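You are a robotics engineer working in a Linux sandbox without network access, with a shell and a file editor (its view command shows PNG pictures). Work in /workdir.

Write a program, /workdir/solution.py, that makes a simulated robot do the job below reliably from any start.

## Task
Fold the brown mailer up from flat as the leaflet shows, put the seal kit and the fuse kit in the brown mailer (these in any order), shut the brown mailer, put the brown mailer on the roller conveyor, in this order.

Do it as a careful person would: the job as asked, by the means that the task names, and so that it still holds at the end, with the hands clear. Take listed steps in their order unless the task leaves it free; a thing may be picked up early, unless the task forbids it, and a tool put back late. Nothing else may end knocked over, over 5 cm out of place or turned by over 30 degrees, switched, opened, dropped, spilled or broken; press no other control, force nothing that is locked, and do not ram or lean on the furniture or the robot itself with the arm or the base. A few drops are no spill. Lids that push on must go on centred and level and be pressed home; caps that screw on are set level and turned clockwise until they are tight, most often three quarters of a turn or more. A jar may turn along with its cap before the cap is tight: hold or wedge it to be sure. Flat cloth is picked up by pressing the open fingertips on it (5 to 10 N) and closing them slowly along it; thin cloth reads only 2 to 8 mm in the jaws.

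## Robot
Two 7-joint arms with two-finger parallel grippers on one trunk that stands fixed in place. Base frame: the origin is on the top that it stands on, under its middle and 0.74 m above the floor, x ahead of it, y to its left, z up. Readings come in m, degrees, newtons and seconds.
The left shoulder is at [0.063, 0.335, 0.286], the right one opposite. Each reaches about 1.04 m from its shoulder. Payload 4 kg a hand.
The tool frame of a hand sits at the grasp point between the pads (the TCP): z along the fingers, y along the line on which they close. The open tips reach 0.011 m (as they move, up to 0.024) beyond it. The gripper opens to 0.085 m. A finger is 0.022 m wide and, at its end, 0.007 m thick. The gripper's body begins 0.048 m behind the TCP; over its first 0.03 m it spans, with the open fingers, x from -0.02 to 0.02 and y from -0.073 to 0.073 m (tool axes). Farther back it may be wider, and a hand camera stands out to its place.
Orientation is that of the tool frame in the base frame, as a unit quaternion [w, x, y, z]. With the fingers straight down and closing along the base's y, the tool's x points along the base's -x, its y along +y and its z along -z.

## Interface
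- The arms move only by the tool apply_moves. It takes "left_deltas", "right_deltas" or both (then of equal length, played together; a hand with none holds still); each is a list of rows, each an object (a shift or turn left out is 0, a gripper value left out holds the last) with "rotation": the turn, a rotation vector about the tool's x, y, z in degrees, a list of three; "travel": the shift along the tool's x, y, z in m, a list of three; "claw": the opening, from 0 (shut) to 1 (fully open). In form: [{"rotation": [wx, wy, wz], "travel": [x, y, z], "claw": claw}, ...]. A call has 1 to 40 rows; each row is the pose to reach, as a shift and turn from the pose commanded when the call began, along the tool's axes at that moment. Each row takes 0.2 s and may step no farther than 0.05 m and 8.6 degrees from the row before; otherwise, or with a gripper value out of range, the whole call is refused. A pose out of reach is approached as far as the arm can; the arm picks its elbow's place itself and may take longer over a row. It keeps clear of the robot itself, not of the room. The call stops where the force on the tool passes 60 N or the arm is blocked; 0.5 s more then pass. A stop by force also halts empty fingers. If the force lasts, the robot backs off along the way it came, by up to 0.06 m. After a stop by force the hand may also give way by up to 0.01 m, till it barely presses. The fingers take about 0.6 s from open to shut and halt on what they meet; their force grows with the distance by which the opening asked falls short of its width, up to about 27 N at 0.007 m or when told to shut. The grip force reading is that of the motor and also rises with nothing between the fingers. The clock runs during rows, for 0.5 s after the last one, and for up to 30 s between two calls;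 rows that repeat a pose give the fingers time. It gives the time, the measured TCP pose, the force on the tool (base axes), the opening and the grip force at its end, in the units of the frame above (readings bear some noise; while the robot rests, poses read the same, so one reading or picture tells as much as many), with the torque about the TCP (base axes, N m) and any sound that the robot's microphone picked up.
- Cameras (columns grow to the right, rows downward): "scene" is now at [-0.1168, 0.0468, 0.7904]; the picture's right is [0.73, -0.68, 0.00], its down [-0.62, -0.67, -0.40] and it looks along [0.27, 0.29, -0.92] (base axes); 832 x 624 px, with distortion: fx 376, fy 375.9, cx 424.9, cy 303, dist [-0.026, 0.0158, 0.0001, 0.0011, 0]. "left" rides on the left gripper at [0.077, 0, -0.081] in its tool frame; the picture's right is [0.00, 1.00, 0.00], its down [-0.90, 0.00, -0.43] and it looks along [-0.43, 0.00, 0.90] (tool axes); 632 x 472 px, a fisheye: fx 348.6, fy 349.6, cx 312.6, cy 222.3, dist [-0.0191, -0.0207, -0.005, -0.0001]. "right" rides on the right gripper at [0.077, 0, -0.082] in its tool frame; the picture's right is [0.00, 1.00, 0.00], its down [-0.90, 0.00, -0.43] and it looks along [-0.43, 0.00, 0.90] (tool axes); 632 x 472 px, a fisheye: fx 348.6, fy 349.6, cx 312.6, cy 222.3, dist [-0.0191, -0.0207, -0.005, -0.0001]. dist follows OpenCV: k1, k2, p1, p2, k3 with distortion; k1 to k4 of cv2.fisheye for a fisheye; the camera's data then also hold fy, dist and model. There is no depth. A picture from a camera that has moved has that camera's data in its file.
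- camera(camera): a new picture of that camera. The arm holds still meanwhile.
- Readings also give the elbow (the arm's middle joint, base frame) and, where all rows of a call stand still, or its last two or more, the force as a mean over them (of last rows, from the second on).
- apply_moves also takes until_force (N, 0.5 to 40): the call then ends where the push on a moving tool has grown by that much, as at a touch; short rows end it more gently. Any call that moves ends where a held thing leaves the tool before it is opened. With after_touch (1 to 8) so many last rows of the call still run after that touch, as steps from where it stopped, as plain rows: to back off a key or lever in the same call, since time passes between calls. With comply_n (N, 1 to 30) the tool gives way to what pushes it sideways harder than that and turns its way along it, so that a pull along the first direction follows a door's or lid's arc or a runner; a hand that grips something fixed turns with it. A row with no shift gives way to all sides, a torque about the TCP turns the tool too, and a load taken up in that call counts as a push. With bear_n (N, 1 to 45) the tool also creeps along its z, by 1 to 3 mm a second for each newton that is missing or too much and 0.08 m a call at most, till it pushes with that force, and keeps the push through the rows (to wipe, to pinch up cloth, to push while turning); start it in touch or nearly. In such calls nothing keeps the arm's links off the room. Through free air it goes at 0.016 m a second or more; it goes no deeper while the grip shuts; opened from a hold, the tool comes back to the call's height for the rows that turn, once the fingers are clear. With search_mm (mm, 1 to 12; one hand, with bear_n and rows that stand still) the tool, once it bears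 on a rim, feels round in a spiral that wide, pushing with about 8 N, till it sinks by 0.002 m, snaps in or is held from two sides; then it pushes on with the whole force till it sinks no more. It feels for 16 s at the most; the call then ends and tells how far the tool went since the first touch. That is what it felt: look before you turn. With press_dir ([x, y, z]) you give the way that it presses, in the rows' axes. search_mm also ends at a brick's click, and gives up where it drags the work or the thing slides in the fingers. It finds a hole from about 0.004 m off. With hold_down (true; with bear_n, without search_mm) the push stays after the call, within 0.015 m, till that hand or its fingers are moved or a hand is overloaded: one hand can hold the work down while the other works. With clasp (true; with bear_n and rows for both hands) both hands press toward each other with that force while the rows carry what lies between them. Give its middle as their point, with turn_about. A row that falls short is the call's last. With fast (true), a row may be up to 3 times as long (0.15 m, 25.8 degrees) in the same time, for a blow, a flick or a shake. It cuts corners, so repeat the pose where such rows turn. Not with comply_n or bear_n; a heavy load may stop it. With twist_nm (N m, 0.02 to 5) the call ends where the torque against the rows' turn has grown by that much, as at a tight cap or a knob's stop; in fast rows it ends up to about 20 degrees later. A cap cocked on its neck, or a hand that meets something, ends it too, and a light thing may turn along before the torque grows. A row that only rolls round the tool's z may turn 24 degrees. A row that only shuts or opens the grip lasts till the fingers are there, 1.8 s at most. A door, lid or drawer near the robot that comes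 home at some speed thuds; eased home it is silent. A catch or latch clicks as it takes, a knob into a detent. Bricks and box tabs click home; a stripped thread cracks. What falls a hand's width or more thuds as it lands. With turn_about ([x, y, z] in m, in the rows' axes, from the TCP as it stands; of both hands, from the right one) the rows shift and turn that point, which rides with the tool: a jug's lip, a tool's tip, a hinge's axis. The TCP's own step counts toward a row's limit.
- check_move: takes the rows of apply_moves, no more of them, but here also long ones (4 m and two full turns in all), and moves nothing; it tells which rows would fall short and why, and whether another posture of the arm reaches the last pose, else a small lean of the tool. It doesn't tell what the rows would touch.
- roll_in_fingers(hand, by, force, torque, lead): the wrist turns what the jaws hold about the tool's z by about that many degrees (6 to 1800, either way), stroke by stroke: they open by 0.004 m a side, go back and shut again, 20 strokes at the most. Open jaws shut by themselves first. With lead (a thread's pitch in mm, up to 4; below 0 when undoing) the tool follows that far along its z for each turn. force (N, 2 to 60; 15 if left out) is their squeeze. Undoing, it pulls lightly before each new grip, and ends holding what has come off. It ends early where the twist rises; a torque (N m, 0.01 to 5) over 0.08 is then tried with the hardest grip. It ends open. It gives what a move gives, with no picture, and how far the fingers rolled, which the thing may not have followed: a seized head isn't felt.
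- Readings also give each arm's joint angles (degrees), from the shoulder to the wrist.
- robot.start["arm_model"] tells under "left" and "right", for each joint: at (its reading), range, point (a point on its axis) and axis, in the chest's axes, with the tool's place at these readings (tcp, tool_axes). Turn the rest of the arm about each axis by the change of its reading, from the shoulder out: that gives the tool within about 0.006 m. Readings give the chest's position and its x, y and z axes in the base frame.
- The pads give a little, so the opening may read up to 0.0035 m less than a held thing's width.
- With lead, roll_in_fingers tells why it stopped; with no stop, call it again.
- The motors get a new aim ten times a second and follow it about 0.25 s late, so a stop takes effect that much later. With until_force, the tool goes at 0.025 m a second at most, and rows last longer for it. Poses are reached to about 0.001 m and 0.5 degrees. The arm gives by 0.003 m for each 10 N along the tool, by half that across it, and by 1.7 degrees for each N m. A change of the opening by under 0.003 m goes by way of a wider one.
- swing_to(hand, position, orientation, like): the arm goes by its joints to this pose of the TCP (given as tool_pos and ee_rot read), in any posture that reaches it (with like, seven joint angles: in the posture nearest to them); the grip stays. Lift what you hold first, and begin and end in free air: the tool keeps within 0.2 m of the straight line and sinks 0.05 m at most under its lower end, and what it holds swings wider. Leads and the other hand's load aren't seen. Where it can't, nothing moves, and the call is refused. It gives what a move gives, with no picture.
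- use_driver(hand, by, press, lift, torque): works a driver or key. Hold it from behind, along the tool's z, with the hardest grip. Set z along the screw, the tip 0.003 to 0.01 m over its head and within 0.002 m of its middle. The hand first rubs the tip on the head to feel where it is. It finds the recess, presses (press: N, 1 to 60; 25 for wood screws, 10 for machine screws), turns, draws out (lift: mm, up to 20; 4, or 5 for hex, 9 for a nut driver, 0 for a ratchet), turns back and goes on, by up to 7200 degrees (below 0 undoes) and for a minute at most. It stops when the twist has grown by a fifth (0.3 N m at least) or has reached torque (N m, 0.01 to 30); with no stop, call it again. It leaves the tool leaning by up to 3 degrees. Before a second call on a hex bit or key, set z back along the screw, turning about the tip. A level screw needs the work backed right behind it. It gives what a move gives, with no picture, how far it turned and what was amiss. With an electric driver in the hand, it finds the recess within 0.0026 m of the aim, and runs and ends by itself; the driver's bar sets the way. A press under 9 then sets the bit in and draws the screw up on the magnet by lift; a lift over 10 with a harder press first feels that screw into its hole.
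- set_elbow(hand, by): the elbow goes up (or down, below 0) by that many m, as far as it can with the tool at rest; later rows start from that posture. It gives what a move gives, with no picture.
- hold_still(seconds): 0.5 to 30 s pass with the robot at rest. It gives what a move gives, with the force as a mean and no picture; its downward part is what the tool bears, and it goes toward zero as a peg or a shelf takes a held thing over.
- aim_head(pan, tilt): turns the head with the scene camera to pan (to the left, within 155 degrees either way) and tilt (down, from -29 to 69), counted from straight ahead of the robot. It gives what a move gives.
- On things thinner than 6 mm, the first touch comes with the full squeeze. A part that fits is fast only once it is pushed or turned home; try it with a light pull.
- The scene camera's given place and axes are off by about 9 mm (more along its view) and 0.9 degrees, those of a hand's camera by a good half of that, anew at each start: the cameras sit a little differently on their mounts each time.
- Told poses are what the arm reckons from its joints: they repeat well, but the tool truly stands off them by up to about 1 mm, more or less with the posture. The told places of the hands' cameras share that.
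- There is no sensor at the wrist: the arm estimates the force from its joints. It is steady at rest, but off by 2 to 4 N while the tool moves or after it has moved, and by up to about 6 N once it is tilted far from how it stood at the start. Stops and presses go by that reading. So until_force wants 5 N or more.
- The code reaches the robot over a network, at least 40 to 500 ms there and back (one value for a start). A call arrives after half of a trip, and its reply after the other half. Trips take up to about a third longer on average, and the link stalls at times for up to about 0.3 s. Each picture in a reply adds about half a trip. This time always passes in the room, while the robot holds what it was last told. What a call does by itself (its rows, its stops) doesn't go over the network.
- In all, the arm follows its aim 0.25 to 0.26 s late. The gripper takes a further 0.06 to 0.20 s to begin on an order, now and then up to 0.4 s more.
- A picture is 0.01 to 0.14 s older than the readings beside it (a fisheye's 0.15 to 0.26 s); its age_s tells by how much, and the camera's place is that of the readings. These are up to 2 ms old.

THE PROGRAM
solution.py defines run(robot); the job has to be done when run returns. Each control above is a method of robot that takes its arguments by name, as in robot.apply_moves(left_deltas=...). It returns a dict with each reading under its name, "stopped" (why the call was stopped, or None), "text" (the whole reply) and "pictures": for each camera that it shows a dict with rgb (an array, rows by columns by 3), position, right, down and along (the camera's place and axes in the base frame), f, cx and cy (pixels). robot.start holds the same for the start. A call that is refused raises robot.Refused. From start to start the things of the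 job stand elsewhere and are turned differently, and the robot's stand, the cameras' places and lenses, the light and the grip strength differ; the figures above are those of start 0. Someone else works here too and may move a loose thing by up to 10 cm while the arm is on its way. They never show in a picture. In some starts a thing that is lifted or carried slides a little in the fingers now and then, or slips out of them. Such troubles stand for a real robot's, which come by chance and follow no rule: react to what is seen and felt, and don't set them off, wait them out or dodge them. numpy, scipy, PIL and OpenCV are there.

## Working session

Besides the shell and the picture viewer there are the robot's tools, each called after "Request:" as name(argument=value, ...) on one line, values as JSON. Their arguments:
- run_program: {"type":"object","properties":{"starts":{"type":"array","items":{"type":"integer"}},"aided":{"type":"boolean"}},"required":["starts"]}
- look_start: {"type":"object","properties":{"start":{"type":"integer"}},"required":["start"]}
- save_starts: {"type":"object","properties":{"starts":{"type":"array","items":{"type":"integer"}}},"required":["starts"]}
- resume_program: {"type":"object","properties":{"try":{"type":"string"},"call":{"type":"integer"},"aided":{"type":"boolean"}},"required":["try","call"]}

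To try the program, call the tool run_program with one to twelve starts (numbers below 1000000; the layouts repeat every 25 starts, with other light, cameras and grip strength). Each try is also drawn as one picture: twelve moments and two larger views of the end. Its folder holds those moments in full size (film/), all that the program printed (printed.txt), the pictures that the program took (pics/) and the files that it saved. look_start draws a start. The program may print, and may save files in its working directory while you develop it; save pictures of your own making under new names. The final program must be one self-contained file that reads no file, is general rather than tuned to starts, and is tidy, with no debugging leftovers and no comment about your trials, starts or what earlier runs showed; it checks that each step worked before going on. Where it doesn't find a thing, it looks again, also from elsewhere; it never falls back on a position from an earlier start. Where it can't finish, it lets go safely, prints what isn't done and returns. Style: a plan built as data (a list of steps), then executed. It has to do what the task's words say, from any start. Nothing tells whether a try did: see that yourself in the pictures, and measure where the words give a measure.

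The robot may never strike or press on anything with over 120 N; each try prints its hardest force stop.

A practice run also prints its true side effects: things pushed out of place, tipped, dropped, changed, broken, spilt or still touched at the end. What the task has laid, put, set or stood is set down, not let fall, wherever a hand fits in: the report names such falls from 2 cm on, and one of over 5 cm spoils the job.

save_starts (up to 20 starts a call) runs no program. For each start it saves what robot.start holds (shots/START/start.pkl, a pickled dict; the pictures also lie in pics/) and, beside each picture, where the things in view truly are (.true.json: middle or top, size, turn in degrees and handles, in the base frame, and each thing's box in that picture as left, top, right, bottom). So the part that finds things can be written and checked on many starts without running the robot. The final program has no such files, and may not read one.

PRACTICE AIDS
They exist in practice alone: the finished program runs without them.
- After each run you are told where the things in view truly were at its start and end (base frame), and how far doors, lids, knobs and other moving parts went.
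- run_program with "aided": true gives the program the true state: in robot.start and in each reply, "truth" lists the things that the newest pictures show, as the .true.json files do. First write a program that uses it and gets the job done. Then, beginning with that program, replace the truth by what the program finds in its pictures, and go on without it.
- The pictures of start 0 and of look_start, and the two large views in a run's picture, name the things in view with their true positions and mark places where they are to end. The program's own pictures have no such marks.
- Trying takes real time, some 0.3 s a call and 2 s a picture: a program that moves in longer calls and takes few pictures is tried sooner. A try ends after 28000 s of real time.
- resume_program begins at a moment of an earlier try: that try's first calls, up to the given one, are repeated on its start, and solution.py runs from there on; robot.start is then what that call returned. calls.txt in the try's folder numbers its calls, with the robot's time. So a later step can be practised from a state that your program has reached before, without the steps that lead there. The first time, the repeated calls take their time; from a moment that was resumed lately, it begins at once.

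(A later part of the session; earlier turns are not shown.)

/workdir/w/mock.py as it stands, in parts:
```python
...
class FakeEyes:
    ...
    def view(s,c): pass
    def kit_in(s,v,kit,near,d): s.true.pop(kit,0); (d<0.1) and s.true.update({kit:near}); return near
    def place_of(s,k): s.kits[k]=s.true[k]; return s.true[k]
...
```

```bash
cd /workdir; sed -i 's/    def kit_in(s,v,kit,near,d)/    def kit_below(s,v,kit,near,d)/' w/mock.py; grep -h -H "Could not" runs/0[34]*/printed.txt | cut -c1-230
```

```text
runs/040_start12/printed.txt:Could not shut the mailer: these folds are not as they should be: ['lid'].
runs/040_start12/printed.txt:Could not shut the mailer: the mailer is not where it was.
runs/040_start12/printed.txt:Could not shut the mailer: the fingers came down on the front wall.
runs/040_start2/printed.txt:Could not turn the blank: the blank did not turn far enough.
runs/040_start2/printed.txt:Could not turn the blank: the blank did not turn far enough.
runs/040_start2/printed.txt:Could not turn the blank: the blank did not turn far enough.
runs/040_start2/printed.txt:Could not turn the blank: the blank did not turn far enough.
runs/040_start2/printed.txt:Could not turn the blank: the right hand did not get where it was sent.
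runs/040_start32/printed.txt:Could not raise the front wall: the fingers did not meet the blank.
runs/040_start32/printed.txt:Could not put the fuse kit in the mailer: the fuse kit is not between the fingers.
runs/040_start32/printed.txt:Could not put the fuse kit in the mailer: the fuse kit is not to be seen.
runs/040_start32/printed.txt:Could not put the fuse kit in the mailer: the fuse kit is not to be seen.
runs/040_start44/printed.txt:Could not turn the blank: the blank did not turn far enough.
runs/040_start44/printed.txt:Could not turn the blank: the blank did not turn far enough.
runs/040_start44/printed.txt:Could not turn the blank: the blank did not turn far enough.
runs/040_start44/printed.txt:Could not turn the blank: the blank did not turn far enough.
runs/040_start44/printed.txt:Could not turn the blank: the right hand did not get where it was sent.
runs/042_start25/printed.txt:Could not put the fuse kit in the mailer: the fuse kit did not get there: stopped in row 16 (left hand): the held thing left the tool; the commanded pose is now the measured one.
runs/042_start27/printed.txt:Could not put the seal kit aside: the seal kit did not get there: stopped in row 27 (right hand): the held thing left the tool; the commanded pose is now the measured one.
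runs/042_start28/printed.txt:Could not put the seal kit aside: the fingers came down on the seal kit.
runs/043_start52/printed.txt:Could not raise the front wall: these folds are not as they should be: ['front'].
runs/043_start55/printed.txt:Could not put the fuse kit aside: the fuse kit did not get there: stopped in row 9 (left hand): the held thing left the tool; the commanded pose is now the measured one.
runs/043_start55/printed.txt:Could not bend a wing of the lid: the mailer is not where it was.
runs/043_start61/printed.txt:Could not put the fuse kit in the mailer: the fuse kit is not between the fingers.
runs/044_start102/printed.txt:Could not roll in the wall of one end: the inner wall did not come down against the outer one.
runs/044_start102/printed.txt:Could not roll in the wall of one end: the left hand was stopped: stopped in row 16 (left hand): the force on the tool passed its limit at 63 N (the readings are from after the stop); the commanded po
runs/044_start102/printed.txt:Could not roll in the wall of one end: the left hand was stopped: stopped in row 16 (left hand): the force on the tool passed its limit at 63 N (the readings are from after the stop); the commanded po
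runs/044_start102/printed.txt:Could not roll in the wall of one end: the left hand was stopped: stopped in row 15 (left hand): the force on the tool passed its limit at 62 N (the readings are from after the stop); the commanded po
runs/044_start103/printed.txt:Could not raise the front wall: these folds are not as they should be: ['front'].
runs/044_start112/printed.txt:Could not put the seal kit in the mailer: the fingers came down on the seal kit.
runs/044_start119/printed.txt:Could not put the fuse kit aside: the fuse kit did not get there: stopped in row 28 (left hand): the held thing left the tool; the commanded pose is now the measured one.
runs/044_start121/printed.txt:Could not raise the front wall: the left hand was stopped: stopped in row 3 (right hand): the force on the tool passed its limit at 60 N (the readings are from after the stop); the commanded pose is n
runs/044_start122/printed.txt:Could not put the fuse kit aside: the fuse kit is not between the fingers.
runs/048_start102/printed.txt:Could not roll in the wall of one end: test.
runs/048_start102/printed.txt:Could not roll in the wall of one end: test.
runs/048_start102/printed.txt:Could not roll in the wall of one end: test.
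runs/049_start111/printed.txt:Could not put the fuse kit aside: the fuse kit is not where it was.
runs/049_start111/printed.txt:Could not put the fuse kit aside: the fuse kit is not where it was.
runs/049_start111/printed.txt:Could not put the fuse kit aside: the fuse kit is not where it was.
runs/049_start111/printed.txt:Could not put the fuse kit aside: the fuse kit is not where it was.
runs/049_start114/printed.txt:Could not put the fuse kit aside: the fingers came down on the fuse kit.
runs/049_start144/printed.txt:Could not put the seal kit aside: the seal kit did not get there: stopped in row 11 (right hand): the held thing left the tool; the commanded pose is now the measured one.
```

```bash
cd /workdir; sh w/mk final; python3 -m pyflakes solution.py 2>&1 | head; cd w; timeout 500 python3 mock.py 2 11 15 16 17 18 23 2>&1 | tail -30
```

```text
python3.13: No module named pyflakes
start 11
  put the fuse kit aside t=  32 r.post=18
  put the seal kit aside t=  63 l.kit=13
start 15
  put the fuse kit aside t=  79 l.kit=12 l.post=6
start 16
  put the fuse kit aside t=  79 l.kit=12 l.post=18
start 17
  put the seal kit aside t=  78 l.kit=13
start 18
  put the fuse kit aside t=  63 l.kit=12
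start 23
  put the fuse kit aside t=  77 l.kit=12 l.post=-1
         l.post ['move_kit:188', 'feel:266'] [ 0.045 -0.094  0.02 ]
```

```bash
cd /workdir; cp solution.py old/solution_final3.py; rm -rf old/s_final3; cp -r s old/s_final3; python3 -c "import ast;ast.parse(open('solution.py').read())"; diff old/solution_final2.py solution.py
```

```text
568,569c568,569
<         inner, outer = sample(self.mask(colour), pixels[:, None] + normals[:, None] * vec(-slack, slack)[:, None]).T > 0.5
<         return np.sum(inner & ~outer), np.sum(outer)
---
>         deep, shallow, outer = sample(self.mask(colour), pixels[:, None] + normals[:, None] * slack * vec(-1, -0.5, 1)[:, None]).T > 0.5
>         return np.sum((deep | shallow) & ~outer), np.sum(outer)
764c764,773
<         return place if on_edge > max(14, len(view.outline(sheets, place)[0]) / 2, 5 * amid) else None
---
>         return place if on_edge > max(14, 0.6 * len(view.outline(sheets, place)[0]), 5 * amid) else None
> 
>     def kit_below(self, hand, kit, near, distance):
>         """Looks for a kit with the hand that hovers over it and, if that shows none, once more from lower down."""
>         for drop in (0, 0.035):
>             self.arms.move(hand, self.arms.aim[hand].shifted(-drop * UP))
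>             self.arms.wait(0.5)
>             if place := self.kit_in(self.view(hand), kit, near, distance):
>                 return place
>         raise Trouble(f"the {kit.name} does not lie where it should")
1300,1301c1309
<         arms.wait(0.5)
<         expect(place := eyes.kit_in(eyes.view(way.hand), kit, way.start, 0.13), f"the {kit.name} is not where it was")
---
>         place = eyes.kit_below(way.hand, kit, way.start, 0.13)
1343,1345c1351
<         arms.wait(0.5)
<         expect(place := eyes.kit_in(eyes.view(hand), kit, target, 0.03), f"the {kit.name} does not lie where it was put")
<         eyes.kits[kit] = place
---
>         eyes.kits[kit] = eyes.kit_below(hand, kit, target, 0.03)
```

Request:
run_program(starts=[115,116,117,118,123,136,202,203,219,200,207,221])

```text
start 115: the program ran to its end; ended at 1714 s after 679 calls; force stops 0; side effects: none; picture: runs/050_start115/film.png
truly, at the start (base frame, m): brown mailer middle [0.21, 0.275, 0.002], turned 86.0 degrees; seal kit middle [0.186, -0.122, 0.009], turned 11.0 degrees; brown mailer inside top [0.206, 0.276, 0.003], turned 86.0 degrees; fuse kit middle [-0.004, -0.131, 0.009], turned 42.0 degrees; roller conveyor top [0.085, 0.625, 0.05], turned 90.0 degrees; first dispatch roller middle [0.287, 0.625, 0.038], turned to 0.0 degrees (shut 0.0, open 360.0); second dispatch roller middle [0.256, 0.625, 0.038], turned to 0.0 degrees (shut 0.0, open 360.0); third dispatch roller middle [0.225, 0.625, 0.038], turned to 0.0 degrees (shut 0.0, open 360.0); brown mailer left front ear middle [0.284, 0.161, 0.002], turned to -0.0 degrees (shut 90.0, open 0.0); fourth dispatch roller middle [0.194, 0.625, 0.038], turned to 0.0 degrees (shut 0.0, open 360.0); brown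 mailer left inner wall middle [0.197, 0.093, 0.002], turned to 0.0 degrees (shut 90.0, open 0.0); brown mailer left wall top middle [0.199, 0.125, 0.002], turned to 0.0 degrees (shut 90.0, open 0.0); brown mailer left outer wall middle [0.202, 0.158, 0.002], turned to -0.0 degrees (shut 90.0, open 0.0); fifth dispatch roller middle [0.163, 0.625, 0.038], turned to 0.0 degrees (shut 0.0, open 360.0); brown mailer right front ear middle [0.3, 0.378, 0.002], turned to -0.0 degrees (shut 90.0, open 0.0); brown mailer right inner wall middle [0.224, 0.458, 0.002], turned to 0.0 degrees (shut 90.0, open 0.0)
truly, at the end (base frame, m): roller conveyor top [0.085, 0.625, 0.05], turned 90.0 degrees; brown mailer right wall top middle [0.18, 0.538, 0.11], turned to 93.4 degrees (shut 90.0, open 0.0); brown mailer right lid wing middle [0.181, 0.548, 0.087], turned to 95.1 degrees (shut 90.0, open 0.0); brown mailer right outer wall middle [0.18, 0.535, 0.081], turned to 89.5 degrees (shut 90.0, open 0.0); brown mailer back wall middle [0.234, 0.623, 0.081], turned to 91.3 degrees (shut 90.0, open 0.0); brown mailer lid middle [0.18, 0.623, 0.109], turned to 90.6 degrees (shut 90.0, open 0.0); first dispatch roller middle [0.287, 0.625, 0.038], turned to 0.0 degrees (shut 0.0, open 360.0); second dispatch roller middle [0.256, 0.625, 0.038], turned to 0.0 degrees (shut 0.0, open 360.0); third dispatch roller middle [0.225, 0.625, 0.038], turned to -3.4 degrees (shut 0.0, open 360.0); brown mailer left wall top middle [0.18, 0.708, 0.11], turned to 92.9 degrees (shut 90.0, open 0.0); fourth dispatch roller middle [0.194, 0.625, 0.038], turned to -0.5 degrees (shut 0.0, open 360.0); brown mailer front wall middle [0.125, 0.623, 0.081], turned to 88.2 degrees (shut 90.0, open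 0.0); brown mailer left inner wall middle [0.18, 0.705, 0.081], turned to 86.4 degrees (shut 90.0, open 0.0); fifth dispatch roller middle [0.163, 0.625, 0.038], turned to 10.1 degrees (shut 0.0, open 360.0); brown mailer left outer wall middle [0.18, 0.712, 0.081], turned to 89.6 degrees (shut 90.0, open 0.0); sixth dispatch roller middle [0.132, 0.625, 0.038], turned to 0.3 degrees (shut 0.0, open 360.0)
truly, parts that move: first dispatch roller turns from 0 (shut) to 360 (open) degrees: 0 at the start, 0 to 0 on the way, 0 at the end; second dispatch roller turns from 0 (shut) to 360 (open) degrees: 0 at the start, 0 to 0 on the way, 0 at the end; third dispatch roller turns from 0 (shut) to 360 (open) degrees: 0 at the start, -3.4 to 0 on the way, -3.4 at the end; brown mailer left front ear turns from 90 (shut) to 0 (open) degrees: -0 at the start, -54.7 to 152.1 on the way, 89.5 at the end; fourth dispatch roller turns from 0 (shut) to 360 (open) degrees: 0 at the start, -0.5 to 0.9 on the way, -0.5 at the end; brown mailer left inner wall turns from 90 (shut) to 0 (open) degrees: 0 at the start, 0 to 108.8 on the way, 86.4 at the end; brown mailer left wall top turns from 90 (shut) to 0 (open) degrees: 0 at the start, 0 to 96.6 on the way, 92.9 at the end; brown mailer left outer wall turns from 90 (shut) to 0 (open) degrees: -0 at the start, -0 to 90.4 on the way, 89.6 at the end
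The mailer is folded, packed, shut and on the conveyor.

start 116: the program ran to its end; ended at 1639 s after 699 calls; force stops 0; side effects: none; picture: runs/050_start116/film.png
truly, at the start (base frame, m): brown mailer middle [0.103, 0.162, 0.002], turned 105.0 degrees; seal kit middle [0.231, -0.125, 0.009], turned -150.0 degrees; brown mailer inside top [0.099, 0.161, 0.003], turned 105.0 degrees; fuse kit middle [0.046, -0.106, 0.009], turned 3.0 degrees; roller conveyor top [0.035, 0.575, 0.05], turned 90.0 degrees; first dispatch roller middle [0.237, 0.575, 0.038], turned to 0.0 degrees (shut 0.0, open 360.0); second dispatch roller middle [0.206, 0.575, 0.038], turned to 0.0 degrees (shut 0.0, open 360.0); third dispatch roller middle [0.175, 0.575, 0.038], turned to 0.0 degrees (shut 0.0, open 360.0); fourth dispatch roller middle [0.144, 0.575, 0.038], turned to 0.0 degrees (shut 0.0, open 360.0); brown mailer left front ear middle [0.21, 0.078, 0.002], turned to -0.0 degrees (shut 90.0, open 0.0); fifth dispatch roller middle [0.113, 0.575, 0.038], turned to 0.0 degrees (shut 0.0, open 360.0); sixth dispatch roller middle [0.082, 0.575, 0.038], turned to 0.0 degrees (shut 0.0, open 360.0); brown mailer front wall middle [0.183, 0.183, 0.002], turned to 0.0 degrees (shut 90.0, open 0.0); brown mailer left inner wall middle [0.15, -0.015, 0.002], turned to 0.0 degrees (shut 90.0, open 0.0); brown mailer left wall top middle [0.141, 0.016, 0.002], turned to 0.0 degrees (shut 90.0, open 0.0); brown mailer left outer wall middle [0.133, 0.048, 0.002], turned to -0.0 degrees (shut 90.0, open 0.0)
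truly, at the end (base frame, m): roller conveyor top [0.035, 0.575, 0.05], turned 90.0 degrees; brown mailer right wall top middle [0.169, 0.49, 0.11], turned to 92.6 degrees (shut 90.0, open 0.0); brown mailer back wall middle [0.222, 0.575, 0.081], turned to 91.3 degrees (shut 90.0, open 0.0); brown mailer lid middle [0.169, 0.575, 0.109], turned to 90.4 degrees (shut 90.0, open 0.0); brown mailer right lid wing middle [0.169, 0.5, 0.088], turned to 95.9 degrees (shut 90.0, open 0.0); brown mailer right outer wall middle [0.169, 0.486, 0.081], turned to 89.5 degrees (shut 90.0, open 0.0); first dispatch roller middle [0.237, 0.575, 0.038], turned to 0.0 degrees (shut 0.0, open 360.0); brown mailer left wall top middle [0.169, 0.66, 0.11], turned to 93.2 degrees (shut 90.0, open 0.0); second dispatch roller middle [0.206, 0.575, 0.038], turned to -0.6 degrees (shut 0.0, open 360.0); third dispatch roller middle [0.175, 0.575, 0.038], turned to 0.8 degrees (shut 0.0, open 360.0); brown mailer left inner wall middle [0.169, 0.656, 0.081], turned to 86.1 degrees (shut 90.0, open 0.0); brown mailer front wall middle [0.113, 0.575, 0.081], turned to 87.2 degrees (shut 90.0, open 0.0); brown mailer left outer wall middle [0.169, 0.664, 0.081], turned to 89.6 degrees (shut 90.0, open 0.0); fourth dispatch roller middle [0.144, 0.575, 0.038], turned to -1.7 degrees (shut 0.0, open 360.0); fifth dispatch roller middle [0.113, 0.575, 0.038], turned to -2.2 degrees (shut 0.0, open 360.0); sixth dispatch roller middle [0.082, 0.575, 0.038], turned to 0.0 degrees (shut 0.0, open 360.0)
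truly, parts that move: first dispatch roller turns from 0 (shut) to 360 (open) degrees: 0 at the start, 0 to 0 on the way, 0 at the end; second dispatch roller turns from 0 (shut) to 360 (open) degrees: 0 at the start, -0.6 to 0.4 on the way, -0.6 at the end; third dispatch roller turns from 0 (shut) to 360 (open) degrees: 0 at the start, 0 to 1.9 on the way, 0.8 at the end; fourth dispatch roller turns from 0 (shut) to 360 (open) degrees: 0 at the start, -1.7 to 0 on the way, -1.7 at the end; brown mailer left front ear turns from 90 (shut) to 0 (open) degrees: -0 at the start, -52.1 to 149.9 on the way, 89.5 at the end; fifth dispatch roller turns from 0 (shut) to 360 (open) degrees: 0 at the start, -2.2 to 0 on the way, -2.2 at the end; sixth dispatch roller turns from 0 (shut) to 360 (open) degrees: 0 at the start, 0 to 0 on the way, 0 at the end; brown mailer front wall turns from 90 (shut) to 0 (open) degrees: 0 at the start, 0 to 152.9 on the way, 87.2 at the end
Could not put the seal kit aside: the fingers came down on the seal kit.
The mailer is folded, packed, shut and on the conveyor.

start 117: the program ran to its end; ended at 1658 s after 669 calls; force stops 0; side effects: none; picture: runs/050_start117/film.png
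truly, at the start (base frame, m): brown mailer middle [0.121, 0.161, 0.002], turned 63.0 degrees; seal kit middle [0.032, -0.175, 0.009], turned 2.0 degrees; brown mailer inside top [0.117, 0.163, 0.003], turned 63.0 degrees; fuse kit middle [0.226, -0.005, 0.009], turned -116.0 degrees; roller conveyor top [0.035, 0.575, 0.05], turned 90.0 degrees; brown mailer front wall middle [0.195, 0.122, 0.002], turned to 0.0 degrees (shut 90.0, open 0.0); brown mailer right front ear middle [0.244, 0.219, 0.002], turned to -0.0 degrees (shut 90.0, open 0.0); brown mailer left front ear middle [0.143, 0.026, 0.002], turned to -0.0 degrees (shut 90.0, open 0.0); first dispatch roller middle [0.237, 0.575, 0.038], turned to 0.0 degrees (shut 0.0, open 360.0); second dispatch roller middle [0.206, 0.575, 0.038], turned to 0.0 degrees (shut 0.0, open 360.0); brown mailer right outer wall middle [0.175, 0.265, 0.002], turned to -0.0 degrees (shut 90.0, open 0.0); third dispatch roller middle [0.175, 0.575, 0.038], turned to 0.0 degrees (shut 0.0, open 360.0); brown mailer right wall top middle [0.19, 0.295, 0.002], turned to 0.0 degrees (shut 90.0, open 0.0); brown mailer right inner wall middle [0.205, 0.323, 0.002], turned to 0.0 degrees (shut 90.0, open 0.0); brown mailer left outer wall middle [0.066, 0.056, 0.002], turned to -0.0 degrees (shut 90.0, open 0.0); fourth dispatch roller middle [0.144, 0.575, 0.038], turned to 0.0 degrees (shut 0.0, open 360.0)
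truly, at the end (base frame, m): roller conveyor top [0.035, 0.575, 0.05], turned 90.0 degrees; brown mailer right wall top middle [0.174, 0.49, 0.11], turned to 93.3 degrees (shut 90.0, open 0.0); brown mailer back wall middle [0.227, 0.575, 0.081], turned to 91.3 degrees (shut 90.0, open 0.0); brown mailer lid middle [0.174, 0.575, 0.11], turned to 89.5 degrees (shut 90.0, open 0.0); brown mailer right lid wing middle [0.174, 0.501, 0.088], turned to 96.2 degrees (shut 90.0, open 0.0); brown mailer right outer wall middle [0.174, 0.487, 0.081], turned to 89.5 degrees (shut 90.0, open 0.0); first dispatch roller middle [0.237, 0.575, 0.038], turned to 0.0 degrees (shut 0.0, open 360.0); brown mailer left wall top middle [0.174, 0.661, 0.11], turned to 93.0 degrees (shut 90.0, open 0.0); second dispatch roller middle [0.206, 0.575, 0.038], turned to -1.1 degrees (shut 0.0, open 360.0); brown mailer left inner wall middle [0.174, 0.657, 0.081], turned to 86.3 degrees (shut 90.0, open 0.0); third dispatch roller middle [0.175, 0.575, 0.038], turned to -0.8 degrees (shut 0.0, open 360.0); brown mailer front wall middle [0.119, 0.576, 0.081], turned to 87.9 degrees (shut 90.0, open 0.0); brown mailer left outer wall middle [0.175, 0.664, 0.081], turned to 89.6 degrees (shut 90.0, open 0.0); fourth dispatch roller middle [0.144, 0.575, 0.038], turned to -3.5 degrees (shut 0.0, open 360.0); fifth dispatch roller middle [0.113, 0.575, 0.038], turned to 0.0 degrees (shut 0.0, open 360.0); sixth dispatch roller middle [0.082, 0.575, 0.038], turned to 0.0 degrees (shut 0.0, open 360.0)
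truly, parts that move: brown mailer front wall turns from 90 (shut) to 0 (open) degrees: 0 at the start, 0 to 153.8 on the way, 87.9 at the end; brown mailer right front ear turns from 90 (shut) to 0 (open) degrees: -0 at the start, -28.7 to 151 on the way, 89.5 at the end; brown mailer left front ear turns from 90 (shut) to 0 (open) degrees: -0 at the start, -54.4 to 150.1 on the way, 89.4 at the end; first dispatch roller turns from 0 (shut) to 360 (open) degrees: 0 at the start, 0 to 0 on the way, 0 at the end; second dispatch roller turns from 0 (shut) to 360 (open) degrees: 0 at the start, -1.1 to 0 on the way, -1.1 at the end; brown mailer right outer wall turns from 90 (shut) to 0 (open) degrees: -0 at the start, -0 to 90.4 on the way, 89.5 at the end; third dispatch roller turns from 0 (shut) to 360 (open) degrees: 0 at the start, -0.8 to 0.1 on the way, -0.8 at the end; brown mailer right wall top turns from 90 (shut) to 0 (open) degrees: 0 at the start, 0 to 98.6 on the way, 93.3 at the end
The mailer is folded, packed, shut and on the conveyor.

start 118: the program ran to its end; ended at 1451 s after 661 calls; force stops 0; side effects: none; picture: runs/050_start118/film.png
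truly, at the start (base frame, m): brown mailer middle [0.192, 0.214, 0.002], turned 104.0 degrees; seal kit middle [0.157, -0.125, 0.009], turned -16.0 degrees; brown mailer inside top [0.189, 0.213, 0.003], turned 104.0 degrees; fuse kit middle [0.26, -0.08, 0.009], turned -95.0 degrees; roller conveyor top [0.085, 0.625, 0.05], turned 90.0 degrees; brown mailer left front ear middle [0.299, 0.129, 0.002], turned to -0.0 degrees (shut 90.0, open 0.0); brown mailer left inner wall middle [0.238, 0.037, 0.002], turned to 0.0 degrees (shut 90.0, open 0.0); brown mailer left wall top middle [0.23, 0.068, 0.002], turned to 0.0 degrees (shut 90.0, open 0.0); first dispatch roller middle [0.287, 0.625, 0.038], turned to 0.0 degrees (shut 0.0, open 360.0); brown mailer left outer wall middle [0.222, 0.1, 0.002], turned to -0.0 degrees (shut 90.0, open 0.0); second dispatch roller middle [0.256, 0.625, 0.038], turned to 0.0 degrees (shut 0.0, open 360.0); brown mailer front wall middle [0.273, 0.235, 0.002], turned to 0.0 degrees (shut 90.0, open 0.0); third dispatch roller middle [0.225, 0.625, 0.038], turned to 0.0 degrees (shut 0.0, open 360.0); brown mailer left back ear middle [0.14, 0.088, 0.002], turned to 0.0 degrees (shut 90.0, open 0.0); fourth dispatch roller middle [0.194, 0.625, 0.038], turned to 0.0 degrees (shut 0.0, open 360.0); fifth dispatch roller middle [0.163, 0.625, 0.038], turned to 0.0 degrees (shut 0.0, open 360.0)
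truly, at the end (base frame, m): brown mailer middle [0.181, 0.623, 0.052], turned -90.0 degrees; roller conveyor top [0.085, 0.625, 0.05], turned 90.0 degrees; brown mailer right wall top middle [0.18, 0.538, 0.11], turned to 93.3 degrees (shut 90.0, open 0.0); brown mailer right lid wing middle [0.181, 0.549, 0.088], turned to 96.2 degrees (shut 90.0, open 0.0); brown mailer right outer wall middle [0.18, 0.535, 0.081], turned to 89.5 degrees (shut 90.0, open 0.0); brown mailer back wall middle [0.234, 0.623, 0.081], turned to 91.3 degrees (shut 90.0, open 0.0); brown mailer lid middle [0.181, 0.623, 0.109], turned to 90.1 degrees (shut 90.0, open 0.0); first dispatch roller middle [0.287, 0.625, 0.038], turned to 0.0 degrees (shut 0.0, open 360.0); second dispatch roller middle [0.256, 0.625, 0.038], turned to 0.0 degrees (shut 0.0, open 360.0); third dispatch roller middle [0.225, 0.625, 0.038], turned to -10.5 degrees (shut 0.0, open 360.0); brown mailer left wall top middle [0.181, 0.709, 0.11], turned to 92.8 degrees (shut 90.0, open 0.0); fourth dispatch roller middle [0.194, 0.625, 0.038], turned to -1.0 degrees (shut 0.0, open 360.0); brown mailer front wall middle [0.126, 0.624, 0.081], turned to 87.9 degrees (shut 90.0, open 0.0); brown mailer left inner wall middle [0.181, 0.705, 0.081], turned to 86.5 degrees (shut 90.0, open 0.0); fifth dispatch roller middle [0.163, 0.625, 0.038], turned to 0.2 degrees (shut 0.0, open 360.0); brown mailer left outer wall middle [0.181, 0.712, 0.081], turned to 89.6 degrees (shut 90.0, open 0.0)
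truly, parts that move: brown mailer left front ear turns from 90 (shut) to 0 (open) degrees: -0 at the start, -54.2 to 151.5 on the way, 89.4 at the end; brown mailer left inner wall turns from 90 (shut) to 0 (open) degrees: 0 at the start, 0 to 109.8 on the way, 86.5 at the end; brown mailer left wall top turns from 90 (shut) to 0 (open) degrees: 0 at the start, 0 to 97 on the way, 92.8 at the end; first dispatch roller turns from 0 (shut) to 360 (open) degrees: 0 at the start, 0 to 0 on the way, 0 at the end; brown mailer left outer wall turns from 90 (shut) to 0 (open) degrees: -0 at the start, -0 to 90.4 on the way, 89.6 at the end; second dispatch roller turns from 0 (shut) to 360 (open) degrees: 0 at the start, 0 to 0 on the way, 0 at the end; brown mailer front wall turns from 90 (shut) to 0 (open) degrees: 0 at the start, 0 to 153.5 on the way, 87.9 at the end; third dispatch roller turns from 0 (shut) to 360 (open) degrees: 0 at the start, -10.5 to 0 on the way, -10.5 at the end
The mailer is folded, packed, shut and on the conveyor.

start 123: the program ran to its end; ended at 1725 s after 670 calls; force stops 0; side effects: none; picture: runs/050_start123/film.png
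truly, at the start (base frame, m): brown mailer middle [0.174, 0.169, 0.002], turned 107.0 degrees; seal kit middle [0.184, -0.19, 0.009], turned -121.0 degrees; brown mailer inside top [0.17, 0.167, 0.003], turned 107.0 degrees; fuse kit middle [0.026, -0.101, 0.009], turned 22.0 degrees; roller conveyor top [0.035, 0.575, 0.05], turned 90.0 degrees; first dispatch roller middle [0.237, 0.575, 0.038], turned to 0.0 degrees (shut 0.0, open 360.0); second dispatch roller middle [0.206, 0.575, 0.038], turned to 0.0 degrees (shut 0.0, open 360.0); brown mailer left front ear middle [0.284, 0.088, 0.002], turned to -0.0 degrees (shut 90.0, open 0.0); brown mailer left inner wall middle [0.227, -0.007, 0.002], turned to 0.0 degrees (shut 90.0, open 0.0); third dispatch roller middle [0.175, 0.575, 0.038], turned to 0.0 degrees (shut 0.0, open 360.0); brown mailer left wall top middle [0.217, 0.024, 0.002], turned to 0.0 degrees (shut 90.0, open 0.0); brown mailer left outer wall middle [0.208, 0.056, 0.002], turned to -0.0 degrees (shut 90.0, open 0.0); fourth dispatch roller middle [0.144, 0.575, 0.038], turned to 0.0 degrees (shut 0.0, open 360.0); brown mailer front wall middle [0.254, 0.192, 0.002], turned to 0.0 degrees (shut 90.0, open 0.0); fifth dispatch roller middle [0.113, 0.575, 0.038], turned to 0.0 degrees (shut 0.0, open 360.0); brown mailer left back ear middle [0.127, 0.041, 0.002], turned to 0.0 degrees (shut 90.0, open 0.0)
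truly, at the end (base frame, m): roller conveyor top [0.035, 0.575, 0.05], turned 90.0 degrees; brown mailer right wall top middle [0.166, 0.49, 0.11], turned to 92.9 degrees (shut 90.0, open 0.0); brown mailer back wall middle [0.219, 0.575, 0.081], turned to 91.3 degrees (shut 90.0, open 0.0); brown mailer lid middle [0.166, 0.575, 0.109], turned to 90.3 degrees (shut 90.0, open 0.0); brown mailer right lid wing middle [0.166, 0.5, 0.088], turned to 95.0 degrees (shut 90.0, open 0.0); brown mailer right outer wall middle [0.166, 0.487, 0.081], turned to 89.5 degrees (shut 90.0, open 0.0); first dispatch roller middle [0.237, 0.575, 0.038], turned to 0.0 degrees (shut 0.0, open 360.0); second dispatch roller middle [0.206, 0.575, 0.038], turned to -6.0 degrees (shut 0.0, open 360.0); brown mailer left wall top middle [0.166, 0.66, 0.11], turned to 92.7 degrees (shut 90.0, open 0.0); third dispatch roller middle [0.175, 0.575, 0.038], turned to -5.9 degrees (shut 0.0, open 360.0); brown mailer left inner wall middle [0.166, 0.657, 0.081], turned to 86.6 degrees (shut 90.0, open 0.0); brown mailer front wall middle [0.111, 0.575, 0.081], turned to 87.9 degrees (shut 90.0, open 0.0); brown mailer left outer wall middle [0.166, 0.664, 0.081], turned to 89.5 degrees (shut 90.0, open 0.0); fourth dispatch roller middle [0.144, 0.575, 0.038], turned to -5.8 degrees (shut 0.0, open 360.0); fifth dispatch roller middle [0.113, 0.575, 0.038], turned to -5.1 degrees (shut 0.0, open 360.0); sixth dispatch roller middle [0.082, 0.575, 0.038], turned to 0.0 degrees (shut 0.0, open 360.0)
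truly, parts that move: first dispatch roller turns from 0 (shut) to 360 (open) degrees: 0 at the start, 0 to 0 on the way, 0 at the end; second dispatch roller turns from 0 (shut) to 360 (open) degrees: 0 at the start, -6 to 0 on the way, -6 at the end; brown mailer left front ear turns from 90 (shut) to 0 (open) degrees: -0 at the start, -58.3 to 151.7 on the way, 89.4 at the end; brown mailer left inner wall turns from 90 (shut) to 0 (open) degrees: 0 at the start, 0 to 110 on the way, 86.6 at the end; third dispatch roller turns from 0 (shut) to 360 (open) degrees: 0 at the start, -5.9 to 0 on the way, -5.9 at the end; brown mailer left wall top turns from 90 (shut) to 0 (open) degrees: 0 at the start, 0 to 98.5 on the way, 92.7 at the end; brown mailer left outer wall turns from 90 (shut) to 0 (open) degrees: -0 at the start, -0 to 90.4 on the way, 89.5 at the end; fourth dispatch roller turns from 0 (shut) to 360 (open) degrees: 0 at the start, -5.8 to 0 on the way, -5.8 at the end
The mailer is folded, packed, shut and on the conveyor.

start 136: the program ran to its end; ended at 1706 s after 661 calls; force stops 0; side effects: none; picture: runs/050_start136/film.png
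truly, at the start (base frame, m): brown mailer middle [0.232, 0.229, 0.002], turned 108.0 degrees; seal kit middle [0.24, -0.045, 0.009], turned 115.0 degrees; brown mailer inside top [0.228, 0.228, 0.003], turned 108.0 degrees; fuse kit middle [0.107, -0.181, 0.009], turned 89.0 degrees; roller conveyor top [0.085, 0.575, 0.05], turned 90.0 degrees; brown mailer left inner wall middle [0.289, 0.055, 0.002], turned to 0.0 degrees (shut 90.0, open 0.0); first dispatch roller middle [0.287, 0.575, 0.038], turned to 0.0 degrees (shut 0.0, open 360.0); brown mailer left wall top middle [0.279, 0.086, 0.002], turned to 0.0 degrees (shut 90.0, open 0.0); second dispatch roller middle [0.256, 0.575, 0.038], turned to 0.0 degrees (shut 0.0, open 360.0); brown mailer left front ear middle [0.344, 0.152, 0.002], turned to -0.0 degrees (shut 90.0, open 0.0); brown mailer left outer wall middle [0.269, 0.117, 0.002], turned to -0.0 degrees (shut 90.0, open 0.0); third dispatch roller middle [0.225, 0.575, 0.038], turned to 0.0 degrees (shut 0.0, open 360.0); fourth dispatch roller middle [0.194, 0.575, 0.038], turned to 0.0 degrees (shut 0.0, open 360.0); brown mailer left back ear middle [0.188, 0.101, 0.002], turned to 0.0 degrees (shut 90.0, open 0.0); fifth dispatch roller middle [0.163, 0.575, 0.038], turned to 0.0 degrees (shut 0.0, open 360.0); brown mailer front wall middle [0.311, 0.255, 0.002], turned to 0.0 degrees (shut 90.0, open 0.0)
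truly, at the end (base frame, m): roller conveyor top [0.085, 0.575, 0.05], turned 90.0 degrees; brown mailer right wall top middle [0.181, 0.49, 0.11], turned to 93.3 degrees (shut 90.0, open 0.0); brown mailer back wall middle [0.235, 0.575, 0.081], turned to 91.3 degrees (shut 90.0, open 0.0); brown mailer lid middle [0.182, 0.575, 0.11], turned to 89.4 degrees (shut 90.0, open 0.0); brown mailer right lid wing middle [0.181, 0.501, 0.088], turned to 96.0 degrees (shut 90.0, open 0.0); brown mailer right outer wall middle [0.181, 0.487, 0.081], turned to 89.6 degrees (shut 90.0, open 0.0); brown mailer right inner wall middle [0.181, 0.494, 0.081], turned to 86.0 degrees (shut 90.0, open 0.0); first dispatch roller middle [0.287, 0.575, 0.038], turned to 0.0 degrees (shut 0.0, open 360.0); second dispatch roller middle [0.256, 0.575, 0.038], turned to 0.0 degrees (shut 0.0, open 360.0); third dispatch roller middle [0.225, 0.575, 0.038], turned to -0.8 degrees (shut 0.0, open 360.0); brown mailer left wall top middle [0.182, 0.661, 0.11], turned to 93.0 degrees (shut 90.0, open 0.0); fourth dispatch roller middle [0.194, 0.575, 0.038], turned to 1.2 degrees (shut 0.0, open 360.0); brown mailer left inner wall middle [0.182, 0.657, 0.081], turned to 86.2 degrees (shut 90.0, open 0.0); brown mailer front wall middle [0.126, 0.576, 0.081], turned to 87.8 degrees (shut 90.0, open 0.0); brown mailer left outer wall middle [0.182, 0.664, 0.081], turned to 89.6 degrees (shut 90.0, open 0.0); fifth dispatch roller middle [0.163, 0.575, 0.038], turned to 1.8 degrees (shut 0.0, open 360.0)
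truly, parts that move: brown mailer left inner wall turns from 90 (shut) to 0 (open) degrees: 0 at the start, 0 to 109.4 on the way, 86.2 at the end; first dispatch roller turns from 0 (shut) to 360 (open) degrees: 0 at the start, 0 to 0 on the way, 0 at the end; brown mailer left wall top turns from 90 (shut) to 0 (open) degrees: 0 at the start, 0 to 98.3 on the way, 93 at the end; second dispatch roller turns from 0 (shut) to 360 (open) degrees: 0 at the start, 0 to 0 on the way, 0 at the end; brown mailer left front ear turns from 90 (shut) to 0 (open) degrees: -0 at the start, -52.5 to 152.1 on the way, 89.4 at the end; brown mailer left outer wall turns from 90 (shut) to 0 (open) degrees: -0 at the start, -0 to 90.4 on the way, 89.6 at the end; third dispatch roller turns from 0 (shut) to 360 (open) degrees: 0 at the start, -0.8 to 0 on the way, -0.8 at the end; fourth dispatch roller turns from 0 (shut) to 360 (open) degrees: 0 at the start, 0 to 1.3 on the way, 1.2 at the end
The mailer is folded, packed, shut and on the conveyor.

start 202: the program ran to its end; ended at 2101 s after 818 calls; force stops 0; side effects: none; picture: runs/050_start202/film.png
truly, at the start (base frame, m): brown mailer middle [0.007, -0.169, 0.002], turned -101.0 degrees; seal kit middle [0.086, 0.112, 0.009], turned -26.0 degrees; brown mailer inside top [0.011, -0.169, 0.003], turned -101.0 degrees; fuse kit middle [0.235, 0.134, 0.009], turned -106.0 degrees; roller conveyor top [0.165, -0.575, 0.05], turned -90.0 degrees; leaflet middle [0.442, -0.133, 0.133], turned -93.0 degrees; fourteenth dispatch roller middle [0.366, -0.575, 0.038], turned to 0.0 degrees (shut 0.0, open 360.0); thirteenth dispatch roller middle [0.335, -0.575, 0.038], turned to 0.0 degrees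 (shut 0.0, open 360.0); twelfth dispatch roller middle [0.304, -0.575, 0.038], turned to 0.0 degrees (shut 0.0, open 360.0); eleventh dispatch roller middle [0.273, -0.575, 0.038], turned to 0.0 degrees (shut 0.0, open 360.0); tenth dispatch roller middle [0.242, -0.575, 0.038], turned to 0.0 degrees (shut 0.0, open 360.0); ninth dispatch roller middle [0.211, -0.575, 0.038], turned to 0.0 degrees (shut 0.0, open 360.0); eighth dispatch roller middle [0.18, -0.575, 0.038], turned to 0.0 degrees (shut 0.0, open 360.0); seventh dispatch roller middle [0.149, -0.575, 0.038], turned to 0.0 degrees (shut 0.0, open 360.0); sixth dispatch roller middle [0.118, -0.575, 0.038], turned to 0.0 degrees (shut 0.0, open 360.0); brown mailer tuck flap middle [0.246, -0.216, 0.002], turned to -0.0 degrees (shut 90.0, open 0.0)
truly, at the end (base frame, m): brown mailer left wall top middle [0.181, -0.489, 0.11], turned to 92.6 degrees (shut 90.0, open 0.0); brown mailer back wall middle [0.235, -0.574, 0.081], turned to 91.3 degrees (shut 90.0, open 0.0); brown mailer lid middle [0.182, -0.575, 0.109], turned to 90.8 degrees (shut 90.0, open 0.0); brown mailer left lid wing middle [0.182, -0.5, 0.087], turned to 96.4 degrees (shut 90.0, open 0.0); fourteenth dispatch roller middle [0.366, -0.575, 0.038], turned to 0.0 degrees (shut 0.0, open 360.0); brown mailer left outer wall middle [0.181, -0.486, 0.081], turned to 89.5 degrees (shut 90.0, open 0.0); thirteenth dispatch roller middle [0.335, -0.575, 0.038], turned to 0.0 degrees (shut 0.0, open 360.0); twelfth dispatch roller middle [0.304, -0.575, 0.038], turned to 0.0 degrees (shut 0.0, open 360.0); eleventh dispatch roller middle [0.273, -0.575, 0.038], turned to 0.0 degrees (shut 0.0, open 360.0); tenth dispatch roller middle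 [0.242, -0.575, 0.038], turned to 0.0 degrees (shut 0.0, open 360.0); brown mailer right wall top middle [0.182, -0.66, 0.11], turned to 92.4 degrees (shut 90.0, open 0.0); ninth dispatch roller middle [0.211, -0.575, 0.038], turned to 3.5 degrees (shut 0.0, open 360.0); brown mailer right inner wall middle [0.182, -0.656, 0.081], turned to 86.9 degrees (shut 90.0, open 0.0); brown mailer front wall middle [0.127, -0.575, 0.081], turned to 88.9 degrees (shut 90.0, open 0.0); eighth dispatch roller middle [0.18, -0.575, 0.038], turned to 0.4 degrees (shut 0.0, open 360.0); brown mailer right outer wall middle [0.182, -0.663, 0.081], turned to 89.5 degrees (shut 90.0, open 0.0)
truly, parts that move: fourteenth dispatch roller turns from 0 (shut) to 360 (open) degrees: 0 at the start, 0 to 0 on the way, 0 at the end; thirteenth dispatch roller turns from 0 (shut) to 360 (open) degrees: 0 at the start, 0 to 0 on the way, 0 at the end; twelfth dispatch roller turns from 0 (shut) to 360 (open) degrees: 0 at the start, 0 to 0 on the way, 0 at the end; eleventh dispatch roller turns from 0 (shut) to 360 (open) degrees: 0 at the start, 0 to 0 on the way, 0 at the end; tenth dispatch roller turns from 0 (shut) to 360 (open) degrees: 0 at the start, 0 to 0 on the way, 0 at the end; ninth dispatch roller turns from 0 (shut) to 360 (open) degrees: 0 at the start, 0 to 3.5 on the way, 3.5 at the end; eighth dispatch roller turns from 0 (shut) to 360 (open) degrees: 0 at the start, -0.4 to 0.4 on the way, 0.4 at the end; seventh dispatch roller turns from 0 (shut) to 360 (open) degrees: 0 at the start, -0.2 to 0.6 on the way, 0.6 at the end
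The mailer is folded, packed, shut and on the conveyor.

start 203: the program ran to its end; ended at 1925 s after 836 calls; force stops 0; side effects: none; picture: runs/050_start203/film.png
truly, at the start (base frame, m): brown mailer middle [0.033, -0.165, 0.002], turned -100.0 degrees; seal kit middle [0.016, 0.155, 0.009], turned -8.0 degrees; brown mailer inside top [0.037, -0.166, 0.003], turned -100.0 degrees; fuse kit middle [0.182, 0.06, 0.009], turned -37.0 degrees; roller conveyor top [0.165, -0.575, 0.05], turned -90.0 degrees; leaflet middle [0.468, -0.208, 0.133], turned -98.0 degrees; fourteenth dispatch roller middle [0.366, -0.575, 0.038], turned to 0.0 degrees (shut 0.0, open 360.0); thirteenth dispatch roller middle [0.335, -0.575, 0.038], turned to 0.0 degrees (shut 0.0, open 360.0); twelfth dispatch roller middle [0.304, -0.575, 0.038], turned to 0.0 degrees (shut 0.0, open 360.0); eleventh dispatch roller middle [0.273, -0.575, 0.038], turned to 0.0 degrees (shut 0.0, open 360.0); tenth dispatch roller middle [0.242, -0.575, 0.038], turned to 0.0 degrees (shut 0.0, open 360.0); ninth dispatch roller middle [0.211, -0.575, 0.038], turned to 0.0 degrees (shut 0.0, open 360.0); eighth dispatch roller middle [0.18, -0.575, 0.038], turned to 0.0 degrees (shut 0.0, open 360.0); seventh dispatch roller middle [0.149, -0.575, 0.038], turned to 0.0 degrees (shut 0.0, open 360.0)
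truly, at the end (base frame, m): brown mailer left wall top middle [0.181, -0.49, 0.11], turned to 93.1 degrees (shut 90.0, open 0.0); brown mailer back wall middle [0.234, -0.575, 0.081], turned to 91.3 degrees (shut 90.0, open 0.0); brown mailer lid middle [0.181, -0.575, 0.109], turned to 90.7 degrees (shut 90.0, open 0.0); brown mailer left lid wing middle [0.182, -0.499, 0.087], turned to 94.1 degrees (shut 90.0, open 0.0); fourteenth dispatch roller middle [0.366, -0.575, 0.038], turned to 0.0 degrees (shut 0.0, open 360.0); brown mailer left outer wall middle [0.181, -0.486, 0.081], turned to 89.5 degrees (shut 90.0, open 0.0); thirteenth dispatch roller middle [0.335, -0.575, 0.038], turned to 0.0 degrees (shut 0.0, open 360.0); twelfth dispatch roller middle [0.304, -0.575, 0.038], turned to 0.0 degrees (shut 0.0, open 360.0); eleventh dispatch roller middle [0.273, -0.575, 0.038], turned to 0.0 degrees (shut 0.0, open 360.0); tenth dispatch roller middle [0.242, -0.575, 0.038], turned to 0.0 degrees (shut 0.0, open 360.0); brown mailer right wall top middle [0.181, -0.66, 0.111], turned to 90.9 degrees (shut 90.0, open 0.0); ninth dispatch roller middle [0.211, -0.575, 0.038], turned to 5.5 degrees (shut 0.0, open 360.0); brown mailer right inner wall middle [0.181, -0.656, 0.081], turned to 88.4 degrees (shut 90.0, open 0.0); brown mailer front wall middle [0.126, -0.575, 0.081], turned to 88.7 degrees (shut 90.0, open 0.0); eighth dispatch roller middle [0.18, -0.575, 0.038], turned to 0.7 degrees (shut 0.0, open 360.0); brown mailer right outer wall middle [0.181, -0.663, 0.081], turned to 89.5 degrees (shut 90.0, open 0.0)
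truly, parts that move: fourteenth dispatch roller turns from 0 (shut) to 360 (open) degrees: 0 at the start, 0 to 0 on the way, 0 at the end; thirteenth dispatch roller turns from 0 (shut) to 360 (open) degrees: 0 at the start, 0 to 0 on the way, 0 at the end; twelfth dispatch roller turns from 0 (shut) to 360 (open) degrees: 0 at the start, 0 to 0 on the way, 0 at the end; eleventh dispatch roller turns from 0 (shut) to 360 (open) degrees: 0 at the start, 0 to 0 on the way, 0 at the end; tenth dispatch roller turns from 0 (shut) to 360 (open) degrees: 0 at the start, 0 to 0 on the way, 0 at the end; ninth dispatch roller turns from 0 (shut) to 360 (open) degrees: 0 at the start, 0 to 5.5 on the way, 5.5 at the end; eighth dispatch roller turns from 0 (shut) to 360 (open) degrees: 0 at the start, 0 to 0.8 on the way, 0.7 at the end; seventh dispatch roller turns from 0 (shut) to 360 (open) degrees: 0 at the start, -0.2 to 0 on the way, -0.2 at the end
Could not put the seal kit aside: the fingers came down on the seal kit.
The mailer is folded, packed, shut and on the conveyor.

start 219: the program ran to its end; ended at 1878 s after 838 calls; force stops 0; side effects: none; picture: runs/050_start219/film.png
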